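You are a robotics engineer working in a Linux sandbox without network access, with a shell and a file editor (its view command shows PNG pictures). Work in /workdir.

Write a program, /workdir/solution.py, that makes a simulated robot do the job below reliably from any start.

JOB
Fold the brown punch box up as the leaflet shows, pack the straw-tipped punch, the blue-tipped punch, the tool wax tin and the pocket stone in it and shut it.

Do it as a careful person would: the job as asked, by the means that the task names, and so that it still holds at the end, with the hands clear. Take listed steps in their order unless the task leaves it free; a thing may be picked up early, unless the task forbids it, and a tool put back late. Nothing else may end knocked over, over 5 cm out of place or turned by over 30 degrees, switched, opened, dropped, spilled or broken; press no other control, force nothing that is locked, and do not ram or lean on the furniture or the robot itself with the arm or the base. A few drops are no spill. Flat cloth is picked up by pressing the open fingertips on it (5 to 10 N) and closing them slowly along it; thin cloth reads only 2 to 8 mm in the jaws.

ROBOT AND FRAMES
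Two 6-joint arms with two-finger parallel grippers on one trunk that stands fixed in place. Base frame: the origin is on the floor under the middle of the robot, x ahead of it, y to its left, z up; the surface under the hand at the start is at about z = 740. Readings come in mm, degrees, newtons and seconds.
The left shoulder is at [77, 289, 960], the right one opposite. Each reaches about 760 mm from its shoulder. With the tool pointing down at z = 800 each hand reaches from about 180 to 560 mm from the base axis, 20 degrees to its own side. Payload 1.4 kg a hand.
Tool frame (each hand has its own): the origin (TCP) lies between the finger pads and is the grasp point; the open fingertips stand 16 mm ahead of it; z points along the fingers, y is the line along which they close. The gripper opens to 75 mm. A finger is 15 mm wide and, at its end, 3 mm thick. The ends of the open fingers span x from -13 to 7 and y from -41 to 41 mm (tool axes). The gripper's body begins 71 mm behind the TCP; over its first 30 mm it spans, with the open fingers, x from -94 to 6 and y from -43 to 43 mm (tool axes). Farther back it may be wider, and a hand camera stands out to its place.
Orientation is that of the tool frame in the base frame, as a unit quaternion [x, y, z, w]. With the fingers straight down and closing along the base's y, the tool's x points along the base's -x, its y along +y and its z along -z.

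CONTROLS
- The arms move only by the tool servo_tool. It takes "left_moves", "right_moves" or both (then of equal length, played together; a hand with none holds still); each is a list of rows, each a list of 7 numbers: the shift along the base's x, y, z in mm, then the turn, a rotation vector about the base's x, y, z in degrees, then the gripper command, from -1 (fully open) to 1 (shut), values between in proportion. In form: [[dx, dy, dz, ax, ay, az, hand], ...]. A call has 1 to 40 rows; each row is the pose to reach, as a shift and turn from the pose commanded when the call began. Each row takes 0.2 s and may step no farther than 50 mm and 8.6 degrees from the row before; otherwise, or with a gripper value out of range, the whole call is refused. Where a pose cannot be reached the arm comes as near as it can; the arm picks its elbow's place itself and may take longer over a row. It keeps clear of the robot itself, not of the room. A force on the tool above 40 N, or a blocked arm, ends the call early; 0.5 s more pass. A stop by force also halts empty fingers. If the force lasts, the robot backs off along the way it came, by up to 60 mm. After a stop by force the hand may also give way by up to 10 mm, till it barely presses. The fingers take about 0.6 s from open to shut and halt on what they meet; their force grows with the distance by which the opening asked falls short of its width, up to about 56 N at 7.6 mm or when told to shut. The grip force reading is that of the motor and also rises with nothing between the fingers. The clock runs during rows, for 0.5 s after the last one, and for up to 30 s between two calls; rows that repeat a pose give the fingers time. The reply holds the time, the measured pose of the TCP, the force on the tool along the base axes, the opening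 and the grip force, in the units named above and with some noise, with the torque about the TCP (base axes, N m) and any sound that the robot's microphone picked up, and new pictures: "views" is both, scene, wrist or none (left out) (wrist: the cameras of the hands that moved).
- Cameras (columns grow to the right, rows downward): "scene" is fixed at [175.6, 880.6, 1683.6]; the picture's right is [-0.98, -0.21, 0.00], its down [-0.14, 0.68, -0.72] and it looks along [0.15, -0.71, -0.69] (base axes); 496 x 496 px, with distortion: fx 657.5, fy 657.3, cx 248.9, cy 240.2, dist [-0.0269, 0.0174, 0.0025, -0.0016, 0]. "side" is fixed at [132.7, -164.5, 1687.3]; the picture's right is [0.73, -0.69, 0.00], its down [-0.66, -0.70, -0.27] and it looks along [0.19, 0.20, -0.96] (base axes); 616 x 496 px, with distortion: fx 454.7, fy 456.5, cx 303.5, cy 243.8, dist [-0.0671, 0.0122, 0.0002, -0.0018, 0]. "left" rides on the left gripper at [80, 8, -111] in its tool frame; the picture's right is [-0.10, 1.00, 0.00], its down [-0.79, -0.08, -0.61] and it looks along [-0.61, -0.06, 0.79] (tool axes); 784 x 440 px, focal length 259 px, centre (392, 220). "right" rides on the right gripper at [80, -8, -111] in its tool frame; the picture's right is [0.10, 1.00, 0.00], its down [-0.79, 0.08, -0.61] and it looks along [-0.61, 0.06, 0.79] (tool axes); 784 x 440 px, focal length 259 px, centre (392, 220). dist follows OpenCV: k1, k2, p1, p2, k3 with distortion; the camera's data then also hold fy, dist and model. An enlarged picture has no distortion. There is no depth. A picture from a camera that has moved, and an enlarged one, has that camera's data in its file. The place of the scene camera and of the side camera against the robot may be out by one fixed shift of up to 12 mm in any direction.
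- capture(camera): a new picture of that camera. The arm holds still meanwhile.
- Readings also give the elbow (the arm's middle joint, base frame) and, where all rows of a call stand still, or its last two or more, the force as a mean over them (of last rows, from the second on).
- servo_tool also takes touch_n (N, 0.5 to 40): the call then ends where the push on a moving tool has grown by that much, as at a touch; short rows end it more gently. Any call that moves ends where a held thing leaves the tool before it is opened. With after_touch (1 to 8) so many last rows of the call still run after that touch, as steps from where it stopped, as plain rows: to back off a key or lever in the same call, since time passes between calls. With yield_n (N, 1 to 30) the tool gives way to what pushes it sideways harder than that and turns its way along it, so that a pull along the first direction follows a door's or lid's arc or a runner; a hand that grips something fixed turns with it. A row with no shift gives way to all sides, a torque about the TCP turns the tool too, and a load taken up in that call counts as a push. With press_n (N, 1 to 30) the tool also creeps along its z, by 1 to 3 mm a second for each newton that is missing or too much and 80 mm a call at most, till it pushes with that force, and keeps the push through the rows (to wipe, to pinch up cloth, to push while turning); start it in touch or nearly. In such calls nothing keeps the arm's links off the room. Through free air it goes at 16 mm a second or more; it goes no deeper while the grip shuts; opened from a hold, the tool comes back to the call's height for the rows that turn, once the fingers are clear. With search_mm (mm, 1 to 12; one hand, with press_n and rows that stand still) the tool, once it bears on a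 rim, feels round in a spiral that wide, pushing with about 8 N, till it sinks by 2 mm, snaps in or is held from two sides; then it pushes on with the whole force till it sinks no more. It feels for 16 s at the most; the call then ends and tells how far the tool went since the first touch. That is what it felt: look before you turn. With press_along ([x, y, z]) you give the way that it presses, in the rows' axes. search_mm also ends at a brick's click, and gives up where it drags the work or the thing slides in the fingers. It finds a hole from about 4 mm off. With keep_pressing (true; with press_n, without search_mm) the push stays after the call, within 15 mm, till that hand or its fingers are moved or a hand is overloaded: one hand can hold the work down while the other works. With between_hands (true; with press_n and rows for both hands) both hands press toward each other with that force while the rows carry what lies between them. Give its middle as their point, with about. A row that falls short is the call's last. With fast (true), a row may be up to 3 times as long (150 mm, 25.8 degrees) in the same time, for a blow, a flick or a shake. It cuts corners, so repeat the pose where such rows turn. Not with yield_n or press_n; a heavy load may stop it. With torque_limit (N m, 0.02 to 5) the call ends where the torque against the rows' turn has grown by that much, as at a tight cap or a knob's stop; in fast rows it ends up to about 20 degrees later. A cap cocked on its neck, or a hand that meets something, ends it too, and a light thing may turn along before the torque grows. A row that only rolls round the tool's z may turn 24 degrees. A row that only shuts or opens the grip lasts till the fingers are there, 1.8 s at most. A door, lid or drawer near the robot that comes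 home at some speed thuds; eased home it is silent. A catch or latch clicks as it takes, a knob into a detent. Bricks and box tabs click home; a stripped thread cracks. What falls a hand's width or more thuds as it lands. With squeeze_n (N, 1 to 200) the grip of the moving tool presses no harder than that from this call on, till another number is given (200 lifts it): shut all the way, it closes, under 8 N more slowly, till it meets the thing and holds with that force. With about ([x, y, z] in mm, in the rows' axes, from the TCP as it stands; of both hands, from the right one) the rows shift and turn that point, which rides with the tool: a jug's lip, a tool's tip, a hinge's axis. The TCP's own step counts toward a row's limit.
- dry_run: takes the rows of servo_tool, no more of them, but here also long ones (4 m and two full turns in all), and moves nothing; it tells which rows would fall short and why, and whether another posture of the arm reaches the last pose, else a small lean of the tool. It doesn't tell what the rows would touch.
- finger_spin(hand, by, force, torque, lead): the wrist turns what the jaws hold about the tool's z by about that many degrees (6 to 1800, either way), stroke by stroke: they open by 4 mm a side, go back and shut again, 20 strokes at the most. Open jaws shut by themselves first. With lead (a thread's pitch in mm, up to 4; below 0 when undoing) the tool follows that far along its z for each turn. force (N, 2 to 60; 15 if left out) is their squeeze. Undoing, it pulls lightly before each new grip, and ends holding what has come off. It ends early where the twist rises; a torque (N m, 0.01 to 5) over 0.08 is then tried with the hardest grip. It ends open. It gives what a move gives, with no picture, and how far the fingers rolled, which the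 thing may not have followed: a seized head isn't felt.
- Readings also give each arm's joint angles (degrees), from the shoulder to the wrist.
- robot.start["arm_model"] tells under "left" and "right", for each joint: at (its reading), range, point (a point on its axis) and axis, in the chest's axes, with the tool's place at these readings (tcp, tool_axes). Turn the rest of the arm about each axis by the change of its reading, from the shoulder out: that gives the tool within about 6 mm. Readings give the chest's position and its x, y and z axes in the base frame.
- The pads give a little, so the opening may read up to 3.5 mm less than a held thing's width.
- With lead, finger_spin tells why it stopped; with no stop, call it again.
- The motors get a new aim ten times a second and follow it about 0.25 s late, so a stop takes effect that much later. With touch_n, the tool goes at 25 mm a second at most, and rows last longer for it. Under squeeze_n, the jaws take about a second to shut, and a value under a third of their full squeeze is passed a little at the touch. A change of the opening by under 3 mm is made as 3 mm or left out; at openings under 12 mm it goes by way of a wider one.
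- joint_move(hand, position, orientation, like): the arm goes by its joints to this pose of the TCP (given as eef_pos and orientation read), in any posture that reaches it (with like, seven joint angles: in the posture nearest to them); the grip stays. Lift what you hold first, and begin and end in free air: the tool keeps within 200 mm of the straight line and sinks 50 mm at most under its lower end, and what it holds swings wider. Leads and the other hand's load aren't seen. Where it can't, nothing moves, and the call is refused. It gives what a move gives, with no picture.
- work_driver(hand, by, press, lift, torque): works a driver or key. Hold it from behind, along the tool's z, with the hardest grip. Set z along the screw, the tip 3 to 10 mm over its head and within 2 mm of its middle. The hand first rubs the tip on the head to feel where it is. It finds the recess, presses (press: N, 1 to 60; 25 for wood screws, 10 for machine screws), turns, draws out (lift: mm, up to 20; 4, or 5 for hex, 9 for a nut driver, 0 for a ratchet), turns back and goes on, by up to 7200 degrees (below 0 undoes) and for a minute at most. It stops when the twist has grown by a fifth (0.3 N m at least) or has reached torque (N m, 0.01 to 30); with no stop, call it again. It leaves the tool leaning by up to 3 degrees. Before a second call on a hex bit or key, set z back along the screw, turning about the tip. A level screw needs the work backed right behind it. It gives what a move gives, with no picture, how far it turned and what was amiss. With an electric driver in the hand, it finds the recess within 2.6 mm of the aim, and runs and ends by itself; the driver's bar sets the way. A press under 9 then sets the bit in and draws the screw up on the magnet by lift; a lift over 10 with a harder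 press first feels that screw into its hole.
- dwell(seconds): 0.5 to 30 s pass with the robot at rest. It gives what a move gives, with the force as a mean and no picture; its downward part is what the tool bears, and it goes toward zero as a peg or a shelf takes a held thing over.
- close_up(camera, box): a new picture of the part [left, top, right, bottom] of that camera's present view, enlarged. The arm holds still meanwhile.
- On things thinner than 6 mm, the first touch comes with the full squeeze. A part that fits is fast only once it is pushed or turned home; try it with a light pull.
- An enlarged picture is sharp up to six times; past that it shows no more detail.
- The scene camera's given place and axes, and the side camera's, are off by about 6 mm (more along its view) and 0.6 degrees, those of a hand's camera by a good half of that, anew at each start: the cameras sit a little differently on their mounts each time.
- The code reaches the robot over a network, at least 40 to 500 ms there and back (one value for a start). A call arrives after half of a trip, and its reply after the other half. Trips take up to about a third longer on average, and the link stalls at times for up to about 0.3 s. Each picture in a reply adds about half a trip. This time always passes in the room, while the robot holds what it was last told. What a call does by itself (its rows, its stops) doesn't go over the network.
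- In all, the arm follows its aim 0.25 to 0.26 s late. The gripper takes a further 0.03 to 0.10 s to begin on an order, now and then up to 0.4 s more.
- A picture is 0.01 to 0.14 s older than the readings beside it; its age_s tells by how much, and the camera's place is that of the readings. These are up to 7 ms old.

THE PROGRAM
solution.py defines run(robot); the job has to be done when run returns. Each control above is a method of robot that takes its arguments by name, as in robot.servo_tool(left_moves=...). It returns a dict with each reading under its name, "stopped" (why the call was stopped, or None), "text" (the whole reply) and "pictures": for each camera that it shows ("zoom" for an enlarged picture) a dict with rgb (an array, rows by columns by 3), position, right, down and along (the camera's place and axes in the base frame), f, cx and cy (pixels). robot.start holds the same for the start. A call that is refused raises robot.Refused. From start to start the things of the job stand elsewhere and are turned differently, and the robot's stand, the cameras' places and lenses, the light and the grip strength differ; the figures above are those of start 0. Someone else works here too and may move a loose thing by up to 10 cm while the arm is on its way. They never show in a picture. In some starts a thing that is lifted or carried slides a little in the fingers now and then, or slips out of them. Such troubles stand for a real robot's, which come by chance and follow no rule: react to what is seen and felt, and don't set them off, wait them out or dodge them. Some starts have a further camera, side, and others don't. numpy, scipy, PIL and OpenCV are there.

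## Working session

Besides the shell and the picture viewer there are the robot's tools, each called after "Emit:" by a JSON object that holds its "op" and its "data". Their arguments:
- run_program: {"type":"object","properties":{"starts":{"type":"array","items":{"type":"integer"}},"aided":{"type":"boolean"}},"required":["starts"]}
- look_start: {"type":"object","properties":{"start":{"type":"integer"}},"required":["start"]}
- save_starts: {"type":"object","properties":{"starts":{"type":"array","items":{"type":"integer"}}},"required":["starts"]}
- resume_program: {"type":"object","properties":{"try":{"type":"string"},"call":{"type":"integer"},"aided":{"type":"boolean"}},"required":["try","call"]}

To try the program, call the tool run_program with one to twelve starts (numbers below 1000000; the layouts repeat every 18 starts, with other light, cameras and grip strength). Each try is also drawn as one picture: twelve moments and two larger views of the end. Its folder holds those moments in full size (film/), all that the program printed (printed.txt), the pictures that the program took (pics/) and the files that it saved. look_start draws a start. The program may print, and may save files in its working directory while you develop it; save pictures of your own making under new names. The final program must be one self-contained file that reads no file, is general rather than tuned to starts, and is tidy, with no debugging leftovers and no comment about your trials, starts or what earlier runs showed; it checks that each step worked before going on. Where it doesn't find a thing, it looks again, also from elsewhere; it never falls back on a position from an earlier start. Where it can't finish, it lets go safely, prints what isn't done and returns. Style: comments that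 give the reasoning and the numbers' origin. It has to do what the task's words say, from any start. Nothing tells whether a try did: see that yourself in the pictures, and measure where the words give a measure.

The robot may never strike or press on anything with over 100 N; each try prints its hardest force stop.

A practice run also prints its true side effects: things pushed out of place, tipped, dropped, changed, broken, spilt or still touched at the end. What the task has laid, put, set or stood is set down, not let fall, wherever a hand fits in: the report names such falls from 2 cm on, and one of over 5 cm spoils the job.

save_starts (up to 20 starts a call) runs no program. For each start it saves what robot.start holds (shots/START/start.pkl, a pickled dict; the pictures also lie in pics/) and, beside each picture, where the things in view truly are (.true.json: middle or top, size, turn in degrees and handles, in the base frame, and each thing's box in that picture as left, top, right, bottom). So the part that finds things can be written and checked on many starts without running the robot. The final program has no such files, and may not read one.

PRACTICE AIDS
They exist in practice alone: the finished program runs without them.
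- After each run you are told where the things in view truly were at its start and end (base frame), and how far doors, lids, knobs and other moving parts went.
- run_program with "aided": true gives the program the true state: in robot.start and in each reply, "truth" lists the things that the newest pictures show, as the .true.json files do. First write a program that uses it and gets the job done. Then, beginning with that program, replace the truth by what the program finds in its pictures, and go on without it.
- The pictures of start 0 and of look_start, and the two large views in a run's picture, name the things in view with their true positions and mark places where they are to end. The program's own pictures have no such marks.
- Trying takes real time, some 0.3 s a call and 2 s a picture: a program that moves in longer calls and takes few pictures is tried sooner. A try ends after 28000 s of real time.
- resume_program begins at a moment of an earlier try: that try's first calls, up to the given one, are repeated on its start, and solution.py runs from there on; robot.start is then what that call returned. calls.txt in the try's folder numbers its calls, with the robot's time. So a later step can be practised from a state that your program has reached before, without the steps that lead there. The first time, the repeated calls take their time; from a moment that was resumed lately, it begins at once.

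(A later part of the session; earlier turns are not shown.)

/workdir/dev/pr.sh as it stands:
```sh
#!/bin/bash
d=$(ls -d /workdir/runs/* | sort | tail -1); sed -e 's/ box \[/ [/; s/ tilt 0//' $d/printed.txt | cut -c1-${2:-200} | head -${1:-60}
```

```bash
cd /workdir; dev/pr.sh 62 170
```

```text
CAL 22 [356.2 -48.7  -2.5] [-3.8  1.3  0.5] [-0.6 -0.1  0.1  2.3 -0.   2.8] [ 0.5  0.1  0.1 -2.4  0.4 -2.2]
  carry 35 pocket stone right [ 499.2 -210.4    8. ] 91 ([499.0, -212.0, 748.0], -100.0) -> [(array([ 510., -220.,    0.]), 90)]
  carry 53 straw-tipped punch left [466.1 134.3   9.5] 327 ([471.0, 128.0, 749.0], -31.0) -> [(array([525., 255.,   0.]), 90)]
  carry 71 tool wax tin right [ 407.3 -228.4    9. ] 0 ([406.0, -231.0, 749.0], -53.0) -> [(array([ 330., -310.,    0.]), None)]
  carry 90 blue-tipped punch left [389.9 243.    8.5] 215 ([395.0, 243.0, 748.0], -146.0) -> [(array([390., 330.,   0.]), 0)]
  111 do/look ok n418 0.94 d[-3.8  1.3  0.5] 
MARK placing the flat box #0 call 112 t 188.0
  116 drag/glance ok n168 0.95 d[-3.6  1.   0.4] 
  124 persist/look ok n451 0.96 d[-3.3  0.7  0.1] 
MARK placing the flat box #1 call 125 t 206.6
  127 drag/glance ok n157 0.90 d[-4.4  0.1 -0.1] 
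  135 persist/look ok n433 0.94 d[-4.2  1.1  0.6] 
MARK placing the flat box #2 call 136 t 222.0
  140 drag/glance ok n160 0.91 d[-2.6 -0.1  0.4] 
  148 persist/look ok n434 0.95 d[-4.6  0.3  0.8] 
MARK raising the right side #0 call 149 t 239.6
  151 pin/glance ok n153 0.83 d[-5.4 -0.3  0.8] 
  154 pry/glance ok n127 0.92 d[-4.1  0.9  0.9] 
  169 raise_side/glance ok n141 0.86 d[-4.9  2.6  0.8] rs=48-2
  190 persist/look ok n410 0.84 d[-3.3  2.4  0.7] rs=93-1 rfe=-39+39 rbe=-39+39 CHEAT
MARK raising the left side #0 call 191 t 308.6
  193 pin/glance ok n201 0.93 d[-5.   2.1  0.8] rfe=-39-5
  196 pry/glance ok n111 0.93 d[-4.4 -0.3  0.7] rfe=-39-5
  206 raise_side/glance ok n159 0.88 d[-4.4 -2.3  0.6] ls=47-2
  226 persist/look ok n450 0.78 d[-3.4  1.6  0.3] ls=93-0 lfe=-38+38 lbe=-38+38 CHEAT
MARK turning the box #0 call 227 t 371.1
  230 pinch/glance ok n226 0.85 d[-3.3  2.   0.3] 
  241 persist/look ok n631 0.92 d[-1.1  0.6  0.8] ls=93+4
MARK folding the back ears #0 call 242 t 398.0
  245 pin/glance ok n296 0.84 d[-1.3 -0.4  0.6] ls=93+4
  249 push_ear/glance ok n235 0.84 d[2.2 0.5 0.9] ls=93+5
  257 push_ear/glance ok n320 0.92 d[-0.6  0.   1.1] lfe=-38-4 rbe=89+11 CHEAT
  265 persist/look ok n631 0.89 d[-2.5  0.9  0.8] ls=82+5 lbe=94+1
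MARK folding the front ears #0 call 266 t 460.4
  268 pin/glance ok n303 0.92 d[-3.2 -0.9  0.6] ls=82+4
  271 push_ear/glance ok n239 0.82 d[ 1.3 -1.   0.6] ls=82+8
  277 push_ear/glance ok n202 0.81 d[-0.9  2.3  0.6] rfe=82-2
  287 persist/look ok n623 0.86 d[-1.3  0.9  0.7] ls=82+4 lfe=83-5
MARK squaring the sides #0 call 288 t 519.6
  291 pin/glance ok n223 0.82 d[-2.1  0.5  0.7] ls=82+4 lfe=83-7
  !! 297 servo_tool ['the left forearm leant on something, up to 9 N'] None
  306 persist/look ok n652 0.88 d[-1.4 -0.4  0.7] ls=92+4 lfe=83-5 rs=83+0 rbe=71+17 CHEAT
MARK squaring the sides #1 call 307 t 557.2
  311 pin/glance ok n234 0.90 d[-1.5  1.2  0.9] lfe=83-6
  !! 313 servo_tool ['the left forearm leant on something, up to 6 N'] None
  !! 316 servo_tool ['right hand out of reach, approached as far as the arm can: row 4 (row 4: the arm would meet the other arm; short by 6.0 mm and 0.0 degrees)'] None
  !! 317 servo_tool ['the left forearm leant on something, up to 8 N'] None
  323 persist/look ok n667 0.91 d[-2.2  0.2  0.7] lfe=83-6 rs=78+1
MARK squaring the sides #2 call 324 t 587.9
  327 pin/glance ok n236 0.93 d[-2.2  1.3  0.8] lfe=83-6
  !! 329 servo_tool ['the left forearm leant on something, up to 6 N'] None
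  !! 333 servo_tool ['the left forearm leant on something, up to 6 N'] None
  339 persist/look ok n582 0.88 d[-2.4  0.3  0.9] rs=78+0
MARK squaring the sides #3 call 340 t 618.6
  343 pin/glance ok n216 0.89 d[-1.8  1.8  1. ] 
  !! 345 servo_tool ['the left forearm leant on something, up to 10 N'] stopped in row 19 (left hand): the arm was blocked (hand on something outside); the commanded pose
squaring the sides: stopped in row 19 (left hand): the arm was blocked (hand on something outside); the commanded pose is now the measured one; trying again
  354 persist/look ok n546 0.86 d[-1.1  1.   0.5] 
FAILED Unfinished('squaring the sides')
Traceback (most recent call last):
  File "/workdir/src/i_fold.py", line 298, in fold
    self.persist("squaring the sides", self.square_sides, lambda: not self.open_sides())
```

View /workdir/runs/060_start13/film.png

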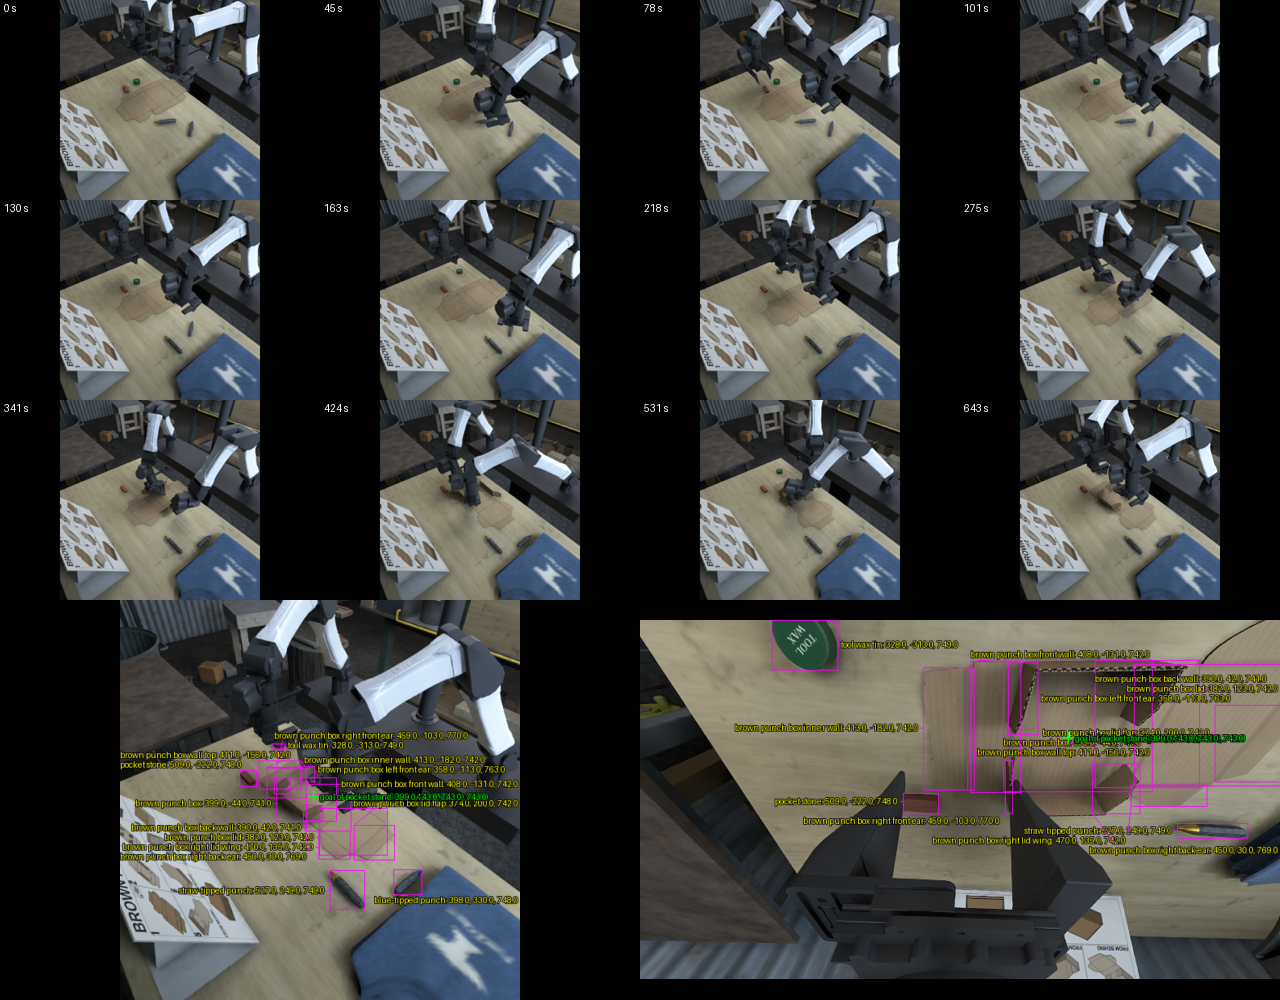

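```bash
cd /workdir; ls; wc -l src/*.py dev/wrap.py; cat src/a_geom.py src/b_box.py
```

```text
dev
pics
runs
shots
solution.py
src
start0
   82 src/a_geom.py
  154 src/b_box.py
  247 src/c_view.py
  282 src/d_rig.py
   70 src/e_cal.py
  101 src/f_things.py
  215 src/g_bench.py
  201 src/h_carry.py
  305 src/i_fold.py
   93 src/j_job.py
   85 dev/wrap.py
 1835 total
import re
from functools import partial

import cv2
import numpy as np
from scipy.linalg import block_diag
from scipy.spatial.transform import Rotation

# ----------------------------------------------------------------------------------------------
# Geometry. Lengths are in mm, angles in degrees, forces in N. Positions are in the base frame,
# except that heights count from the table top.
# ----------------------------------------------------------------------------------------------
X, Y, UP = np.eye(3)
ZERO = np.zeros(3)
TABLE_TOP = 740.0 * UP
HANDS = ("left", "right")
OTHER = {"left": "right", "right": "left"}
OWN_SIDE = {"left": Y, "right": -Y}


class Trouble(Exception):
    """A step did not go as planned; the caller frees the hands, looks and tries again."""


def vec(x, y, z=0.0):
    return np.array([x, y, z], float)


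def unit(v):
    return v / np.maximum(np.linalg.norm(v, axis=-1, keepdims=True), 1e-9)


def wrap(angle, period=360):
    return (angle + period / 2) % period - period / 2


def heading(v):
    return np.degrees(np.arctan2(v[1], v[0]))


def arc(start, angle, toward=UP):
    """The direction that lies `angle` from `start` on the way to the perpendicular `toward`."""
    return start * np.cos(np.radians(angle)) + toward * np.sin(np.radians(angle))


def bearing(angle):
    return arc(X, angle, Y)


def at_height(p, z):
    return vec(p[0], p[1], z)


def crossing(v):
    """The matrix that takes the cross product of v with what it is applied to."""
    return np.array([[0, -v[2], v[1]], [v[2], 0, -v[0]], [-v[1], v[0], 0]])


def turn(v):
    """Rotation matrix of a rotation vector given in degrees."""
    angle = np.sqrt(v @ v)
    if angle < 1e-9:
        return np.eye(3)
    k = crossing(v) / angle
    return np.eye(3) + np.sin(np.radians(angle)) * k + (1 - np.cos(np.radians(angle))) * k @ k


def turn_of(R):
    return Rotation.from_matrix(R).as_rotvec(degrees=True)


def attitude(yaw=0.0, lean=0.0, toward=Y):
    """Tool axes with the fingers down, turned by `yaw`, and the wrist leaning `toward` a level
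    direction. At yaw 0 the jaws close along y and the camera is on the robot's side."""
    return turn(np.cross(UP, toward) * lean) @ turn(UP * yaw) @ np.diag([-1.0, 1.0, -1.0])


def facing(out, lean=0.0):
    """The attitude whose jaws close along `out`, with the wrist leaning that way."""
    return attitude(wrap(heading(out) - 90, 180), lean, out)


from a_geom import *
# ----------------------------------------------------------------------------------------------
# The box. Flat coordinates (u, v) start in the middle of the base, u toward the lid and v to the
# left; w is the distance from the card's middle plane toward the inside. The outlines were
# measured in enlarged pictures of the flat blank.
# ----------------------------------------------------------------------------------------------
CARD = 3.0


def mirrored(points):
    return [(u, -v) for u, v in points]


def both_halves(points):
    return points + mirrored(points[::-1])


def blank_panels():
    """name: (parent, a point of the crease, direction from the crease into the panel, outline).
    Each outline begins and ends on the panel's own crease."""
    panels = {
        "base": (None, (0, 0), (1, 0), both_halves([(-64, 76.5), (64.3, 76.5)])),
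        "front wall": ("base", (-64, 0), (-1, 0), both_halves([(-64, 76.4), (-69, 77.6), (-109.1, 77.6)])),
        "wall top": ("front wall", (-109.1, 0), (-1, 0), both_halves([(-109.1, 73.5), (-115.8, 73.5)])),
        "inner wall": ("wall top", (-115.8, 0), (-1, 0), both_halves(
            [(-115.8, 73.5), (-157, 70.4), (-157, 59.4), (-160, 57.7), (-160, 26.4), (-157, 24.7)])),
        "back wall": ("base", (64.3, 0), (1, 0), both_halves([(64.3, 76.3), (109.4, 76.3)])),
        "lid": ("back wall", (109.4, 0), (1, 0), both_halves([(109.4, 72.3), (227.9, 72.3)])),
        "flap": ("lid", (227.9, 0), (1, 0), both_halves([(227.9, 67), (264, 55.5)])),
    }
    side = [(-60.5, 76.5), (-60.5, 120.9), (61, 120.9), (61, 76.5)]
    front_ear = [(-60.5, 79.4), (-117.8, 79.4), (-117.8, 109), (-98, 119.2), (-60.5, 119.2)]
    back_ear = [(61, 79.4), (113.6, 79.4), (113.6, 109.3), (94.5, 119.2), (61, 119.2)]
    wing = [(116, 72.3), (117.5, 79), (122.5, 86.5), (131, 94), (143, 101.5), (156.5, 108.4),
            (207, 108.4), (220.5, 72.3)]
    for name, sign, flip in (("left", 1, list), ("right", -1, mirrored)):
        panels[name + " side"] = ("base", (0, sign * 76.5), (0, sign), flip(side))
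        panels[name + " front ear"] = (name + " side", (-60.5, sign * 99), (-1, 0), flip(front_ear))
        panels[name + " back ear"] = (name + " side", (61, sign * 99), (1, 0), flip(back_ear))
        panels[name + " wing"] = ("lid", (170, sign * 71.8), (0, sign), flip(wing))
    return panels


PANELS = blank_panels()
NAMES = list(PANELS)
SLOTS = [[(-58.7, a), (-54, a), (-54, b), (-58.7, b)] for a, b in ((23.5, 60.2), (-60.2, -23.5))]


def lineage(name):
    return [] if name is None else [name] + lineage(PANELS[name][0])


# CARRIES[i, j]: panel i moves when the crease of panel j is bent.
CARRIES = np.array([[other in lineage(name) for other in NAMES] for name in NAMES])
RASTER_ORIGIN = np.array([170.0, 130.0])


def panel_raster():
    """The panel's number at each point of the flat blank (2 px a mm), and -1 off the card."""
    raster = np.full((520, 880), -1, np.int16)
    for k, name in enumerate(NAMES):
        corners = (np.array(PANELS[name][3]) + RASTER_ORIGIN) * 2
        cv2.fillPoly(raster, [np.round(corners).astype(np.int32)], k)
    return raster


RASTER = panel_raster()


def panel_under(uv):
    px = np.clip(np.round((uv + RASTER_ORIGIN) * 2), 0, [879, 519]).astype(int)
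    return RASTER[px[..., 1], px[..., 0]]


def edge_points(spacing=3.5):
    """Points along every panel's edges: panel, place, outward direction, and whether the edge is
    a cut, which shows the dark flutes, or a crease."""
    rows = []
    outlines = [(k, PANELS[name][3], 1) for k, name in enumerate(NAMES)] + [(0, slot, -1) for slot in SLOTS]
    for k, outline, sign in outlines:
        corners = np.array(outline, float)
        sign *= np.sign(cv2.contourArea(corners.astype(np.float32), oriented=True))
        for a, b in zip(corners, np.roll(corners, -1, 0)):
            length = np.linalg.norm(b - a)
            if length < 7:
                continue
            along = (b - a) / length
            out = sign * np.array([along[1], -along[0]])
            for s in np.linspace(3, length - 3, max(1, int(length / spacing) - 1)):
                p = a + along * s
                rows.append((k, *p, 0, *out, 0, panel_under(p + out) in (-1, k)))
    rows = np.array(rows, float)
    return rows[:, 0].astype(int), rows[:, 1:4], rows[:, 4:7], rows[:, 7] > 0


EDGE_PANEL, EDGE_PLACE, EDGE_OUT, EDGE_CUT = edge_points()


class Box:
    """Where the box lies and how far each crease is bent (0 is flat, 90 is folded)."""

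    def __init__(self, centre=ZERO, yaw=0.0, angles=None):
        self.centre = at_height(centre, CARD / 2)
        self.yaw = yaw
        self.angles = dict(angles or dict.fromkeys(NAMES, 0.0))

    def bent(self, angles):
        return Box(self.centre, self.yaw, {**self.angles, **angles})

    def frame(self, name):
        parent, crease, into, _ = PANELS[name]
        if parent is None:
            return turn(UP * self.yaw), self.centre
        R, t = self.frame(parent)
        bend = turn(vec(into[1], -into[0]) * self.angles[name])
        return R @ bend, t + R @ (vec(*crease) - bend @ vec(*crease))

    def frames(self):
        R, t = zip(*map(self.frame, NAMES))
        return np.array(R), np.array(t)

    def point(self, name, u, v, w=0.0):
        R, t = self.frame(name)
        return R @ vec(u, v, w) + t

    def spot(self, u, v, z=0.0):
        """The point at height z over (u, v) of the base's plane."""
        return at_height(self.point("base", u, v), z)

    def outlines(self):
        return [np.array([vec(*corner) for corner in PANELS[name][3]]) @ R.T + t for name, R, t in zip(NAMES, *self.frames())]

    def placed(self, x, y, yaw):
        return Box(vec(x, y), yaw, self.angles)

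    def inward(self, name):
        """The direction in which a push folds this panel further."""
        return self.frame(name)[0][:, 2]

    def crease(self, name):
        """The middle of a panel's crease, and the way the panel would point if it were flat."""
        parent, crease, into, _ = PANELS[name]
        R, t = self.frame(parent)
        return R @ vec(*crease) + t, R @ vec(*into)

    @property
    def place(self):
        return np.r_[self.centre[:2], self.yaw]

    @property
    def rear(self):
        return bearing(self.yaw)
```

```bash
cd /workdir; cat src/d_rig.py
```

```text
from c_view import *
# ----------------------------------------------------------------------------------------------
# The arms. Their joints are soft springs, so a wanted force is asked for by aiming past the
# contact, and the lag that friction causes is added to each joint's aim in advance.
# ----------------------------------------------------------------------------------------------
TIP = vec(0.5, 0, 16)                                    # the fingertips' middle, tool frame
JOINTS = [0, 1, 3, 4, 5, 6]                              # the third of the seven listed is rigid
STIFFNESS = np.array([80, 80, 80, 10, 10, 10.0])         # N m a radian, from pressing on the table
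FRICTION = np.array([0.13, 0.31, 0.2, 0.32, 0.23, 0.2])  # degrees of lag, from moves in free air
GIVE = np.array([0.05, 0.05, 0.1, 0.55, 0.35, 0.5])      # degrees a N m, unseen by the readings
FULL_OPENING = 75.0
# What the calibration finds for each arm: six joint offsets, the shoulder's shift and tilt, and
# the hand camera's shift and turn. The trunk bows forward by a degree under the arms.
USUAL_ERRORS = np.r_[np.zeros(9), 0, -1, 0, np.zeros(6)]
ERROR_SPREAD = np.r_[0.8, 0.8, 0.8, 2.5, 2.5, 2.5, 6, 4, 3, 0.4, 0.5, 0.4, 3, 3, 3, 0.35, 0.35, 0.35]


class Aim:
    """A waypoint: fingertip, tool axes, opening and the force to exert. None keeps a value."""

    def __init__(self, tip=None, axes=None, opening=None, force=None):
        self.tip, self.axes, self.opening, self.force = tip, axes, opening, force

    def after(self, earlier):
        return Aim(*(old if new is None else new for new, old in zip(vars(self).values(), vars(earlier).values())))


class Chain:
    """An arm's joint axes and its tool at the joint angles `zero`."""

    def __init__(self, zero, points, axes, tcp, tool):
        self.zero, self.points, self.axes, self.tcp, self.tool = zero, points, axes, tcp, tool

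    def moved(self, shift, tilt):
        R, shoulder = turn(tilt), self.points[0]
        return Chain(self.zero, (self.points - shoulder) @ R.T + shoulder + shift, self.axes @ R.T,
                     R @ (self.tcp - shoulder) + shoulder + shift, R @ self.tool)

    def at(self, q):
        """TCP, tool axes, Jacobian (mm and radians a radian) and joint places at these angles."""
        R, t, axes, points = np.eye(3), ZERO, [], []
        for axis, point, angle in zip(self.axes, self.points, q - self.zero):
            axes.append(R @ axis)
            points.append(R @ point + t)
            step = turn(axis * angle)
            t, R = t + R @ (point - step @ point), R @ step
        tcp, axes, points = R @ self.tcp + t, np.array(axes), np.array(points)
        return tcp, R @ self.tool, np.vstack([np.cross(axes, tcp - points).T, axes.T]), points

    def solve(self, tcp, R, q):
        """Joint angles near q for this pose, and whether they reach it."""
        weights = np.repeat([1.0, 200.0], 3)
        for _ in range(15):
            here, axes, J, _ = self.at(q)
            miss = np.r_[tcp - here, np.radians(turn_of(R @ axes.T))] * weights
            if abs(miss).max() < 0.05:
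                break
            J = J * weights[:, None]
            step = np.linalg.solve(J.T @ J + 30 * np.eye(6), J.T @ miss)
            q = q + np.degrees(step) * min(1, 0.5 / abs(step).max())
            q[2] = max(q[2], 12)  # the elbow must not flip over
        return q, np.linalg.norm(miss) < 1

    def weight_torques(self, q):
        """N m at each joint from the arm's own weight, with rough masses for its links."""
        tcp, R, J, p = self.at(q)
        centres = np.array([p[0], (p[1] + p[2]) / 2, (p[2] + p[3]) / 2, p[4], p[5], tcp + R @ vec(-42, 0, -95)])
        moments = ((centres - p[:, None]) * np.triu([0, 1.5, 1.0, 0.5, 0.4, 0.6])[..., None]).sum(1)
        return (np.cross(moments, -9.81e-3 * UP) * J[3:].T).sum(1)


class Arm:
    """`told` is the arm as the robot reckons it, `real` as the calibration finds it."""

    def __init__(self, hand, start):
        model = start["arm_model"][hand]
        chest = np.array(start["chest position"]) - TABLE_TOP
        self.hand = hand
        self.limits = np.array(model["range"])[JOINTS].T
        self.told = Chain(np.array(model["at"])[JOINTS], np.array(model["point"])[JOINTS] + chest,
                          unit(np.array(model["axis"])[JOINTS]), np.array(model["tcp"]) + chest,
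                          Rotation.from_matrix(np.array(model["tool_axes"]).T).as_matrix())
        self.sliding = np.zeros(6)
        self.correct(USUAL_ERRORS)
        self.read(start)
        camera = View(start["pictures"][hand])
        tcp, R = self.told.at(self.joints)[:2]
        self.mount = R.T @ (camera.place - tcp), R.T @ camera.axes
        self.anchor()

    def correct(self, errors):
        self.errors = errors
        self.real = self.told.moved(errors[6:9], errors[9:12])

    def misreading(self, q):
        """True minus read joint angles in free air."""
        return self.errors[:6] + GIVE * self.told.weight_torques(q)

    def read(self, reply):
        R = Rotation.from_quat(reply[self.hand + "_orientation"]).as_matrix()
        seed = np.array(reply[self.hand + "_joint angles"])[JOINTS]
        self.joints = self.told.solve(np.array(reply[self.hand + "_eef_pos"]) - TABLE_TOP, R, seed)[0]
        self.opening = reply[self.hand + "_opening"]

    @property
    def load(self):
        """N m that the joints exert on whatever holds the hand back from its aim."""
        return STIFFNESS * np.radians(self.commanded - FRICTION * self.sliding - self.joints)

    @property
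    def true_joints(self):
        return self.joints + self.misreading(self.joints) - GIVE * self.load

    @property
    def pose(self):
        tcp, R = self.real.at(self.true_joints)[:2]
        return tcp + R @ TIP, R

    @property
    def tip(self):
        return self.pose[0]

    def camera(self, q):
        """The hand camera's true place and axes at these true joint angles."""
        tcp, R = self.real.at(q)[:2]
        return tcp + R @ (self.mount[0] + self.errors[12:15]), R @ turn(self.errors[15:]) @ self.mount[1]

    def anchor(self, opening=None):
        """Counts further moves from where the arm now rests, which cancels sag and drift."""
        self.commanded = self.joints + FRICTION * self.sliding
        self.planned = self.true_joints
        self.aim = Aim(*self.pose, self.opening if opening is None else opening, ZERO)

    def azimuth(self, p):
        """The heading of p from the arm's upright first axis. The wrist rolls 118 to each side of it."""
        return heading(p - self.real.points[0])

    def rough_posture(self, tip, yaw):
        """A half stretched arm, turned toward the tip, with the hand pointing down at this yaw."""
        azimuth = self.azimuth(tip)
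        return np.array([azimuth * self.told.axes[0, 2], 50, 90, 50, 90, wrap(yaw - azimuth) * np.sign(self.told.axes[5, 2])])

    def posture(self, tip, R, seed):
        """True joint angles for a fingertip pose, or None. Where the arm is too short or its
        wrist near its stop, the hand leans toward the shoulder as little as will do."""
        for _ in range(30):
            q, reached = self.real.solve(tip - R @ TIP, R, seed)
            read = q - self.misreading(q)
            reached &= read[2] > 28
            if reached and read[3] < 84.5:
                return q if ((self.limits[0] + 2 < read) & (read < self.limits[1] - 2)).all() else None
            lean = max(0.3, (read[3] - 84.3) * 0.4) if reached else 3
            R = turn(np.cross(bearing(self.azimuth(tip)), UP) * lean) @ R
        return None

    def command(self, q, force):
        """The joint angles to ask for so that the arm comes to q and pushes with this force."""
        _, R, J, _ = self.real.at(q)
        torques = J.T @ np.r_[force, np.cross(R @ TIP, force)] / 1000
        return q - self.misreading(q) + np.degrees(torques / STIFFNESS) + GIVE * torques


class Rig:
    """Both arms and the cameras."""

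    def __init__(self, robot):
        self.robot = robot
        self.arms = {hand: Arm(hand, robot.start) for hand in HANDS}
        self.table_colours = {name: View(p).table for name, p in robot.start["pictures"].items()}
        self.clicks = 0

    def call(self, control, **arguments):
        try:
            reply = getattr(self.robot, control)(**arguments)
        except self.robot.Refused as refusal:
            raise Trouble(f"{control} was refused: {refusal}") from None
        if "left_eef_pos" in reply:
            for arm in self.arms.values():
                arm.read(reply)
        self.clicks += sum(line.count("click") for line in reply["text"].splitlines() if line.startswith("heard"))
        shortfall = max(map(float, re.findall(r"short by ([\d.]+) mm", reply["text"])), default=0)
        if reply["stopped"] or shortfall > 15:
            # After a stop the robot counts from where both hands have got to.
            for arm in self.arms.values():
                arm.sliding = np.zeros(6)
                arm.anchor(arm.aim.opening)
            raise Trouble(reply["stopped"] or "a pose was out of reach")
        return reply

    def plan(self, paths, pace):
        """Rows of (joint command, opening) for each hand, and the state that they end in."""
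        rows = {hand: [] for hand in paths}
        state = {hand: (self.arms[hand].aim, self.arms[hand].planned, self.arms[hand].sliding) for hand in paths}
        for i in range(max(map(len, paths.values()))):
            legs = {hand: (state[hand][0], path[min(i, len(path) - 1)].after(state[hand][0]))
                    for hand, path in paths.items()}
            count = int(np.ceil(max(max(np.linalg.norm(b.tip - a.tip) / pace,
                                        np.linalg.norm(turn_of(b.axes @ a.axes.T)) / 7,
                                        np.linalg.norm(b.force - a.force) / 2.5,
                                        abs(b.opening - a.opening) / 25, 1) for a, b in legs.values())))
            for hand, (a, b) in legs.items():
                arm, (_, q, sliding) = self.arms[hand], state[hand]
                for s in np.arange(1, count + 1) / count:
                    R = turn(turn_of(b.axes @ a.axes.T) * s) @ a.axes
                    previous, q = q, arm.posture(a.tip + (b.tip - a.tip) * s, R, q)
                    if q is None:
                        raise Trouble(f"the {hand} hand cannot reach {b.tip.round()}")
                    sliding = np.clip(sliding + (q - previous) / 0.15, -1, 1)
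                    command = arm.command(q, a.force + (b.force - a.force) * s) + FRICTION * sliding
                    rows[hand].append(np.r_[command, a.opening + (b.opening - a.opening) * s])
                state[hand] = b, q, sliding
        return rows, state

    def move(self, paths, pace=30, hold=1):
        """Moves the hands together through their waypoints, at `pace` mm a row."""
        rows, state = self.plan(paths, pace)
        table = np.array([[np.r_[self.arms[hand].commanded, self.arms[hand].aim.opening]] + rows[hand]
                          for hand in paths]).swapaxes(0, 1)
        steps = []
        for before, row in zip(table, table[1:]):
            # A row may step 50 mm and 8.6 degrees; longer ones are split.
            poses = [(self.arms[hand].told.at(a[:6]), self.arms[hand].told.at(b[:6])) for hand, a, b in zip(paths, before, row)]
            size = max(max(np.linalg.norm(b[0] - a[0]) / 45, np.linalg.norm(turn_of(b[1] @ a[1].T)) / 8) for a, b in poses)
            steps += list(np.linspace(before, row, int(size) + 2)[1:])
        steps += [steps[-1]] * hold
        for first in range(0, len(steps), 40):
            moves = {}
            for k, hand in enumerate(paths):
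                arm, part = self.arms[hand], [step[k] for step in steps[first:first + 40]]
                origin, axes = arm.told.at(arm.commanded)[:2]
                moves[hand + "_moves"] = [
                    np.r_[tcp - origin, turn_of(R @ axes.T), np.clip(1 - 2 * row[6] / FULL_OPENING, -1, 1)].tolist()
                    for row in part for tcp, R in [arm.told.at(row[:6])[:2]]]
                arm.commanded, arm.aim.opening = part[-1][:6], part[-1][6]
            self.call("servo_tool", **moves)
        for hand in paths:
            self.arms[hand].aim, self.arms[hand].planned, self.arms[hand].sliding = state[hand]

    def go(self, hand, *path, **options):
        self.move({hand: path}, **options)

    def travel(self, goals, height):
        """Takes the hands to their goals by way of `height`, and settles them there."""
        paths = {}
        for hand, goal in goals.items():
            arm = self.arms[hand]
            here, goal = arm.aim, goal.after(arm.aim)
            up, above = (at_height(aim.tip, max(aim.tip[2], height)) for aim in (here, goal))
            if np.linalg.norm((goal.tip - here.tip)[:2]) < 20 and np.linalg.norm(turn_of(goal.axes @ here.axes.T)) < 20:
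                up = above = (here.tip + goal.tip) / 2
            middle, roll = (up + above) / 2, turn_of(goal.axes @ here.axes.T)
            # The short way round can lead through the wrist's stop; the way by its middle cannot.
            halfway = turn(roll / 2) @ here.axes if np.linalg.norm(roll) < 110 else attitude(arm.azimuth(middle))
            paths[hand] = [Aim(up, force=ZERO), Aim(middle, halfway), Aim(above, goal.axes, goal.opening), goal]
        self.move(paths, pace=35)
        self.settle(*goals)

    def settle(self, *hands):
        """In free air: closes the gap between where the fingertips are and where they should be."""
        wanted = {hand: self.arms[hand].aim for hand in hands}
        for attempt in range(3):
            for hand in hands:
                self.arms[hand].anchor(wanted[hand].opening)
            if attempt == 2 or all(np.linalg.norm(wanted[h].tip - self.arms[h].tip) < 1.5 for h in hands):
                break
            self.move({hand: [wanted[hand]] for hand in hands})

    def jaws(self, hand, opening, squeeze=200, rows=4):
        """Works the fingers alone: on card, closing them during a move can pass for a slip."""
        self.arms[hand].aim.opening = opening
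        row = [0.0] * 6 + [1 - 2 * opening / FULL_OPENING]
        self.call("servo_tool", **{hand + "_moves": [row] * rows}, squeeze_n=squeeze)
        return self.arms[hand].opening

    def view(self, camera, picture=None):
        picture = picture or self.call("capture", camera=camera)["pictures"][camera]
        view = View(picture, self.table_colours[camera])
        if camera in HANDS:
            view.place, view.axes = self.arms[camera].camera(self.arms[camera].true_joints)
        return view
```

```bash
cd /workdir; cat src/g_bench.py dev/wrap.py
```

```text
from f_things import *
# ----------------------------------------------------------------------------------------------
# The bench: looking, and the holds that every fold needs.
# ----------------------------------------------------------------------------------------------
# Places of the box (x, y, yaw). Each is where the hands can lean as that step needs without
# meeting the robot's chest (x under 170) or the leaflet (x over 600).
FOR_SIDES = (330, 0, 0)
FOR_FRONT = (385, -50, 90)
TRAY_ROUTE = [FOR_SIDES, (330, -40, 20), (355, -50, 50), FOR_FRONT]
FOR_BACK = (385, -110, 90)
FOR_WING = {"left": (455, -105, 100), "right": (420, -60, 114)}
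FOR_FLAP = (400, -125, 105)
FOR_PACKING = (380, -50, 30)

# Calibration poses of the left hand (x, y, z, yaw, lean), mirrored for the right. They spread
# over the work area and work every joint. The right hand goes through them in another order.
CALIBRATION_POSES = [(330, 130, 110, 0, 0), (420, 20, 90, 0, 35), (340, 220, 70, 0, 50), (400, 30, 110, -70, 15),
                     (360, 230, 110, 55, 10), (330, -10, 120, -30, 10), (450, 230, 80, -20, 10),
                     (380, 130, 70, 0, 52), (300, 140, 70, -50, 25), (450, -30, 80, -40, 30), (400, 250, 130, 0, 30)]
RIGHT_ORDER = [0, 2, 1, 4, 3, 6, 5, 7, 8, 10, 9]
# From where each hand looks when the usual view does not do: shifts in x, outward and up.
OUTLOOKS = [(0, 0, 0), (70, 60, 30), (-50, 100, 60), (110, -40, 30)]


class Unfinished(Exception):
    """A step has failed for good."""


class Bench:
    def __init__(self, robot):
        self.rig = Rig(robot)
        self.arms = self.rig.arms
        self.things = things_to_pack()
        self.box = Box(vec(400, 0))
        self.unsure = {}
        self.held = set()
        self.bare_table = None

    @property
    def clearance(self):
        return max(70, max(outline[:, 2].max() for outline in self.box.outlines()) + 35)

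    def over(self, hand, tip, axes, opening=0):
        self.rig.travel({hand: Aim(tip, axes, opening)}, self.clearance)

    def watch_aim(self, hand, outlook=OUTLOOKS[0]):
        """Beside and above the box. The hand camera sees from 90 mm behind the tips to 130 ahead."""
        x, outward, up = outlook
        middle = self.box.spot(25, 0)
        tip = vec(np.clip(middle[0] + x, 330, 470), np.clip(middle[1], -70, 70), max(120, self.clearance) + up)
        return Aim(tip + OWN_SIDE[hand] * (150 + outward), attitude(), FULL_OPENING)

    def stand_by(self, hand):
        self.rig.travel({hand: self.watch_aim(hand, (0, 90, 0))}, self.clearance)

    def outlooks(self):
        """Pairs of hand pictures, each from a new place."""
        for outlook in OUTLOOKS:
            self.rig.travel({hand: self.watch_aim(hand, outlook) for hand in HANDS}, self.clearance)
            yield [self.rig.view(hand) for hand in HANDS]

    def measure(self, views, reach=0):
        """Updates the box from these pictures; false if they do not show it near where it was."""
        box = locate_box(views, self.box, self.unsure, reach)
        count, share = agreement(views, box)
        if count < 35 * len(views) or share < 0.5:
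            return False
        self.box, self.unsure = box, {}
        return True

    def look(self):
        for views in self.outlooks():
            if self.measure(views) or self.measure(views, 130):
                return
        raise Unfinished("the box cannot be made out")

    def glance(self, hand):
        """The last look before a touch: someone may have moved the box while the hand was on its way."""
        before = self.box
        if not self.measure([self.rig.view(hand)]) or abs(wrap(self.box.place - before.place)).max() > 6:
            self.box = before
            raise Trouble("the box is not where it was")

    def expect(self, name, angle, low, high):
        """Notes that a crease is about to be worked: where it should come to rest, and where it might."""
        self.box = self.box.bent({name: angle})
        self.unsure[name] = (low, high)

    def persist(self, what, act, done, tries=4):
        """Does a step until a look shows it done."""
        for attempt in range(tries):
            if done():
                return
            try:
                act(attempt)
            except Trouble as trouble:
                print(f"{what}: {trouble}; trying again")
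                self.free_hands()
            self.look()
        if not done():
            raise Unfinished(what)

    def free_hands(self):
        """Takes off all force, lets go and draws each hand back the way its fingers point."""
        for hand in sorted(HANDS, key=lambda h: -self.arms[h].tip[2]):
            arm = self.arms[hand]
            for _ in range(2):
                try:
                    self.rig.go(hand, Aim(*arm.pose, force=ZERO), pace=15)
                    if hand in self.held:
                        self.rig.jaws(hand, min(FULL_OPENING, arm.opening + 20))
                        self.held.remove(hand)
                    tip, R = arm.pose
                    if tip[2] < self.clearance:
                        self.rig.go(hand, Aim(tip - 50 * R[:, 2] + 10 * UP), pace=15)
                    break
                except Trouble:
                    continue

    # ------------------------------------------------------------------------------------------
    # Calibration
    def find_blank(self):
        """The flat blank, anywhere on the table, in whichever camera shows it best."""
        pictures = self.rig.robot.start["pictures"]
        views, outlooks = [self.rig.view(name, picture) for name, picture in pictures.items()], self.outlooks()
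        while views:
            found = []
            for view in views:
                box = search_box(view, Box(vec(400, 0)), NAMES, 200, 10, np.arange(0, 360, 6))
                box = search_box(view, box, NAMES, 12, 4, np.arange(-6, 7, 2))
                box = fit_box([view], box, (5, 2), (20, 8), {})[0]
                count, share = agreement([view], box)
                found.append((share * (count > 60), box))
            share, box = max(found, key=lambda pair: pair[0])
            if share > 0.7:
                return box
            views = next(outlooks, None)
        raise Unfinished("the flat box cannot be found")

    def calibrate(self):
        for attempt in range(3):
            self.box = self.find_blank()
            shift, sightings = (at_height(self.box.centre, 0) - vec(380, 0)) / 2, []
            for numbers in zip(range(len(RIGHT_ORDER)), RIGHT_ORDER):
                goals = {}
                for hand, number in zip(HANDS, numbers):
                    (x, y, z, yaw, lean), side = CALIBRATION_POSES[number], OWN_SIDE[hand]
                    tip = np.maximum(vec(x, y * side[1], z) + shift, vec(310, -np.inf))
                    goals[hand] = [Aim(tip, attitude(yaw * side[1], lean, side), FULL_OPENING)]
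                try:
                    self.rig.move(goals, hold=2)
                except Trouble:
                    continue
                for hand in HANDS:
                    sightings.append(Sighting(self.arms[hand], self.rig.view(hand)))
                    known = sum(s.good and s.arm.hand == hand for s in sightings)
                    sightings[-1].measure(self.box, 72 if known < 2 else 18)
                self.box = fit_arms(self.arms, sightings, self.box)[0]
            for sighting in sightings:
                sighting.measure(self.box, 0)
            self.box, agreeing = fit_arms(self.arms, sightings, self.box)
            for arm in self.arms.values():
                arm.anchor()
            # A blank that was moved meanwhile leaves many pictures in disagreement.
            if all(sum(s.arm.hand == hand for s in agreeing) >= 8 - attempt for hand in HANDS):
                return [s.view for s in agreeing]
        raise Unfinished("the hands cannot be calibrated on the flat box")

    # ------------------------------------------------------------------------------------------
    # Holds
    def pin(self, hand, u, v, toward, lean, force):
        """Holds the card down with the shut fingertips."""
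        self.over(hand, self.box.spot(u, v, 62), facing(toward, lean))
        self.glance(hand)
        self.rig.go(hand, Aim(self.box.spot(u, v, 12)), Aim(self.box.spot(u, v, 2.5)), Aim(force=-force * UP), pace=12)

    def unpin(self, hand):
        """A loaded wrist gives; leaning on as the load comes off keeps the tips from dragging."""
        tip, R = self.arms[hand].pose
        leaned = turn(unit(np.cross(R[:, 2], UP)) * 7) @ R
        self.rig.go(hand, Aim(tip, leaned, force=-6 * UP), Aim(tip + 3 * UP, force=ZERO), Aim(tip - 85 * R[:, 2]), pace=15)

    def pinch(self, hand, place, axes, opening=36, squeeze=40):
        """Takes an upright wall between the fingers. `place` gives the point from the latest box."""
        self.over(hand, place() - 55 * axes[:, 2], axes, opening)
        self.glance(hand)
        self.rig.go(hand, Aim(place()), pace=12)
        self.held.add(hand)
        if not 0.3 < self.rig.jaws(hand, 0, squeeze) < 14:
            raise Trouble("the fingers did not close on the card")

    def let_go(self, hand, opening=28):
        arm = self.arms[hand]
        self.rig.go(hand, Aim(force=ZERO))
        self.rig.jaws(hand, opening)
        self.held.discard(hand)
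        self.rig.go(hand, Aim(arm.aim.tip - 65 * arm.aim.axes[:, 2]), pace=20)

    def slide(self, hand, *places):
        """Slides the box that the hand holds over the table through these places."""
        arm, start = self.arms[hand], self.box
        path, last = [Aim(force=ZERO)], start.place
        for place in places:
            change = np.r_[place[:2] - last[:2], wrap(place[2] - last[2])]
            for x, y, yaw in np.linspace(last, last + change, int(abs(change[2]) / 12) + 2)[1:]:
                R = turn(UP * (yaw - start.yaw))
                path.append(Aim(vec(x, y, CARD / 2) + R @ (arm.aim.tip - start.centre), R @ arm.aim.axes))
            last = last + change
        self.box = start.placed(*last)
        self.rig.go(hand, *path, pace=14, hold=2)

    def is_at(self, place, slack=12):
        return (abs(wrap(self.box.place - place)) < (slack, slack, slack / 3)).all()


"""Development harness: logs against the truth, saves views, and pickles the job for resuming."""
import sys,os,pickle,glob,time,traceback; sys.path[:0]=['/workdir/src']
import j_job,g_bench,d_rig,h_carry
from j_job import *
np.set_printoptions(suppress=True,linewidth=200,precision=1)
ALIAS={'lid flap':'flap','left lid wing':'left wing','right lid wing':'right wing'}
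class D: truth=Box(); things={}; n=0; log=[]; cheat=True; aided=False; seen=set(); tilt=0; job=None; verbose=True; fresh=set()
def short(n): return ''.join(w[0] for w in n.split())
def read(r):
    if r.get('truth'): D.fresh=set()
    for t in r.get('truth') or []:
        D.aided=True; n=t['name'].replace('brown punch box','').strip(); n=ALIAS.get(n,n)
        if n=='': D.truth=Box(np.array(t['centre'],float),wrap(t['yaw']+90),D.truth.angles); D.tilt=t['tilt']; D.fresh.add('base')
        elif n in NAMES: D.truth.angles[n]=t['now']; D.fresh.add(n)
        elif 'centre' in t: D.things[n]=t
def desc(b): return ' '.join(f'{short(n)}={a:.0f}' for n,a in b.angles.items() if abs(a)>.6)
_call=Rig.call
class Spy:
    def __init__(s,r): s.r=r; s.start=r.start; s.Refused=r.Refused
    def __getattr__(s,name):
        def f(**k):
            r=getattr(s.r,name)(**k); D.n+=1; read(r); D.last=r
            ex=[l for l in r['text'].split('\n') if l and not l.startswith(('left_','right_','chest','time','stop')) and 'joints allow' not in l and 'picture' not in l and '.png' not in l and l!='taken' and 'times;' not in l]
            if ex or r.get('stopped'): print('  !!',D.n,name,str(ex)[:260],r.get('stopped'))
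            return r
        return f
def key(r): return np.array([r['time_s'],r['left_eef_pos'][0],r['right_eef_pos'][0]])
def mark(job,tag):
    job.rig.call('dwell',seconds=.5); rb=job.rig.robot; job.rig.robot=None
    pickle.dump((job,D.truth,D.things,D.n),open('/workdir/dev/state2/%.1f_%.1f_%.1f.pkl'%tuple(key(D.last)),'wb')); job.rig.robot=rb; print('MARK',tag,'call',D.n,'t',D.last['time_s'])
def begin(robot):
    robot=Spy(robot)
    if robot.start['time_s']>0:
        f=min(glob.glob('/workdir/dev/state2/*.pkl'),key=lambda f:abs(np.array(os.path.basename(f)[:-4].split('_'),float)-key(robot.start)).sum())
        job,D.truth,D.things,D.n=pickle.load(open(f,'rb')); job.rig.robot=robot; D.aided='truth' in robot.start
    else: job=Job(robot); read(robot.start)
    D.job=job; return job
def tips(job,tag=''):
    print('   ',D.n,tag,' | '.join(f"{h[0]} {a.tip} lag {a.aim.tip-a.tip} o {a.opening}" for h,a in job.arms.items()))
def T(job,tag='',h='right'):
    job.rig.call('capture',camera=h); print('    T',D.n,tag,D.truth.place,desc(D.truth))
def zoom(job,cam='side',half=130,P=None):
    if not hasattr(job,'cams'): return
    v=job.cams[cam]; P=job.box.centre+20*UP if P is None else P; c=v.project(P); h=half*v.focal[0]/np.linalg.norm(P-v.place); H,W=v.shape; hx=h*W/H; c=np.clip(c,[hx,h],[W-hx,H-h])
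    job.rig.call('close_up',camera=cam,box=[int(c[0]-hx),int(c[1]-h),int(c[0]+hx),int(c[1]+h)]); print('    Z',D.n,desc(D.truth))
_measure=Bench.measure
def measure(self,views,reach=0):
    before,unsure=self.box,dict(self.unsure); raw=[(v.rgb,v.place.copy(),v.axes.copy(),v.table) for v in views]; t0=time.process_time()
    ok=_measure(self,views,reach); n,sh=agreement(views,self.box); who=sys._getframe(2).f_code.co_name+'/'+sys._getframe(1).f_code.co_name
    s=f'  {D.n} {who} {"ok" if ok else "FAIL"} n{n} {sh:.2f}'+(' R' if reach else '')
    if D.aided:
        tr=D.truth; err={k:self.box.angles[k]-tr.angles[k] for k in NAMES[1:]}; d=wrap(self.box.place-tr.place)
        s+=f' d{d} '+' '.join(f'{short(k)}={tr.angles[k]:.0f}{err[k]:+.0f}' for k in err if k in unsure or abs(err[k])>4)
        with open('views.pkl','ab') as f: pickle.dump((D.n,raw,before,unsure,Box(tr.centre,tr.yaw,tr.angles),who),f)
        if D.cheat and (not ok or abs(d).max()>15): self.box=Box(tr.centre-getattr(self,'off',ZERO),tr.yaw,tr.angles); self.unsure={}; ok=True; s+=' CHEAT POSE'
        elif D.cheat:
            bad={k:tr.angles[k] for k in err if abs(err[k])>8}
            if bad: self.box=self.box.bent(bad); s+=' CHEAT'
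    else:
        s+=f' {self.box.place} '+' '.join(f'{short(k)}={self.box.angles[k]:.0f}' for k in unsure)
        with open('views.pkl','ab') as f: pickle.dump((D.n,raw,before,unsure,self.box,who),f)
    print(s); return ok
Bench.measure=measure
_persist=Bench.persist
def persist(self,what,act,done,tries=4):
    def act2(attempt): mark(self,f'{what} #{attempt}'); act(attempt)
    return _persist(self,what,act2,done,tries)
Bench.persist=persist
_cal=Bench.calibrate
def calibrate(self):
    self.cams={}
    for n,p in self.rig.robot.start['pictures'].items():
        v=View(p); v.shape=v.rgb.shape[:2]; v.rgb=v.red=v.warm=v.light=v.shade=v.clear=None; self.cams[n]=v
    V=_cal(self); print('CAL',len(V),self.box.place,wrap(self.box.place-D.truth.place),*(a.errors[:6] for a in self.arms.values()))
    self.off=D.truth.centre-self.box.centre; return V
Bench.calibrate=calibrate
_carry=Carrier.carry
def carry(self,thing,hand,places,*a):
    t=D.things.get(thing.name); print('  carry',D.n,thing.name,hand,thing.centre,f'{thing.yaw:.0f}',t and (t['centre'],t['yaw']),'->',places[:1]); _carry(self,thing,hand,places,*a)
Carrier.carry=carry
def main(robot,fn):
    job=begin(robot)
    try: fn(job); print('FINISHED')
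    except (Unfinished,Trouble) as e: print('FAILED',repr(e)); traceback.print_exc(limit=-3,file=sys.stdout)
    print('END',D.n,D.truth.place,desc(D.truth),'cpu',round(time.process_time()))
```

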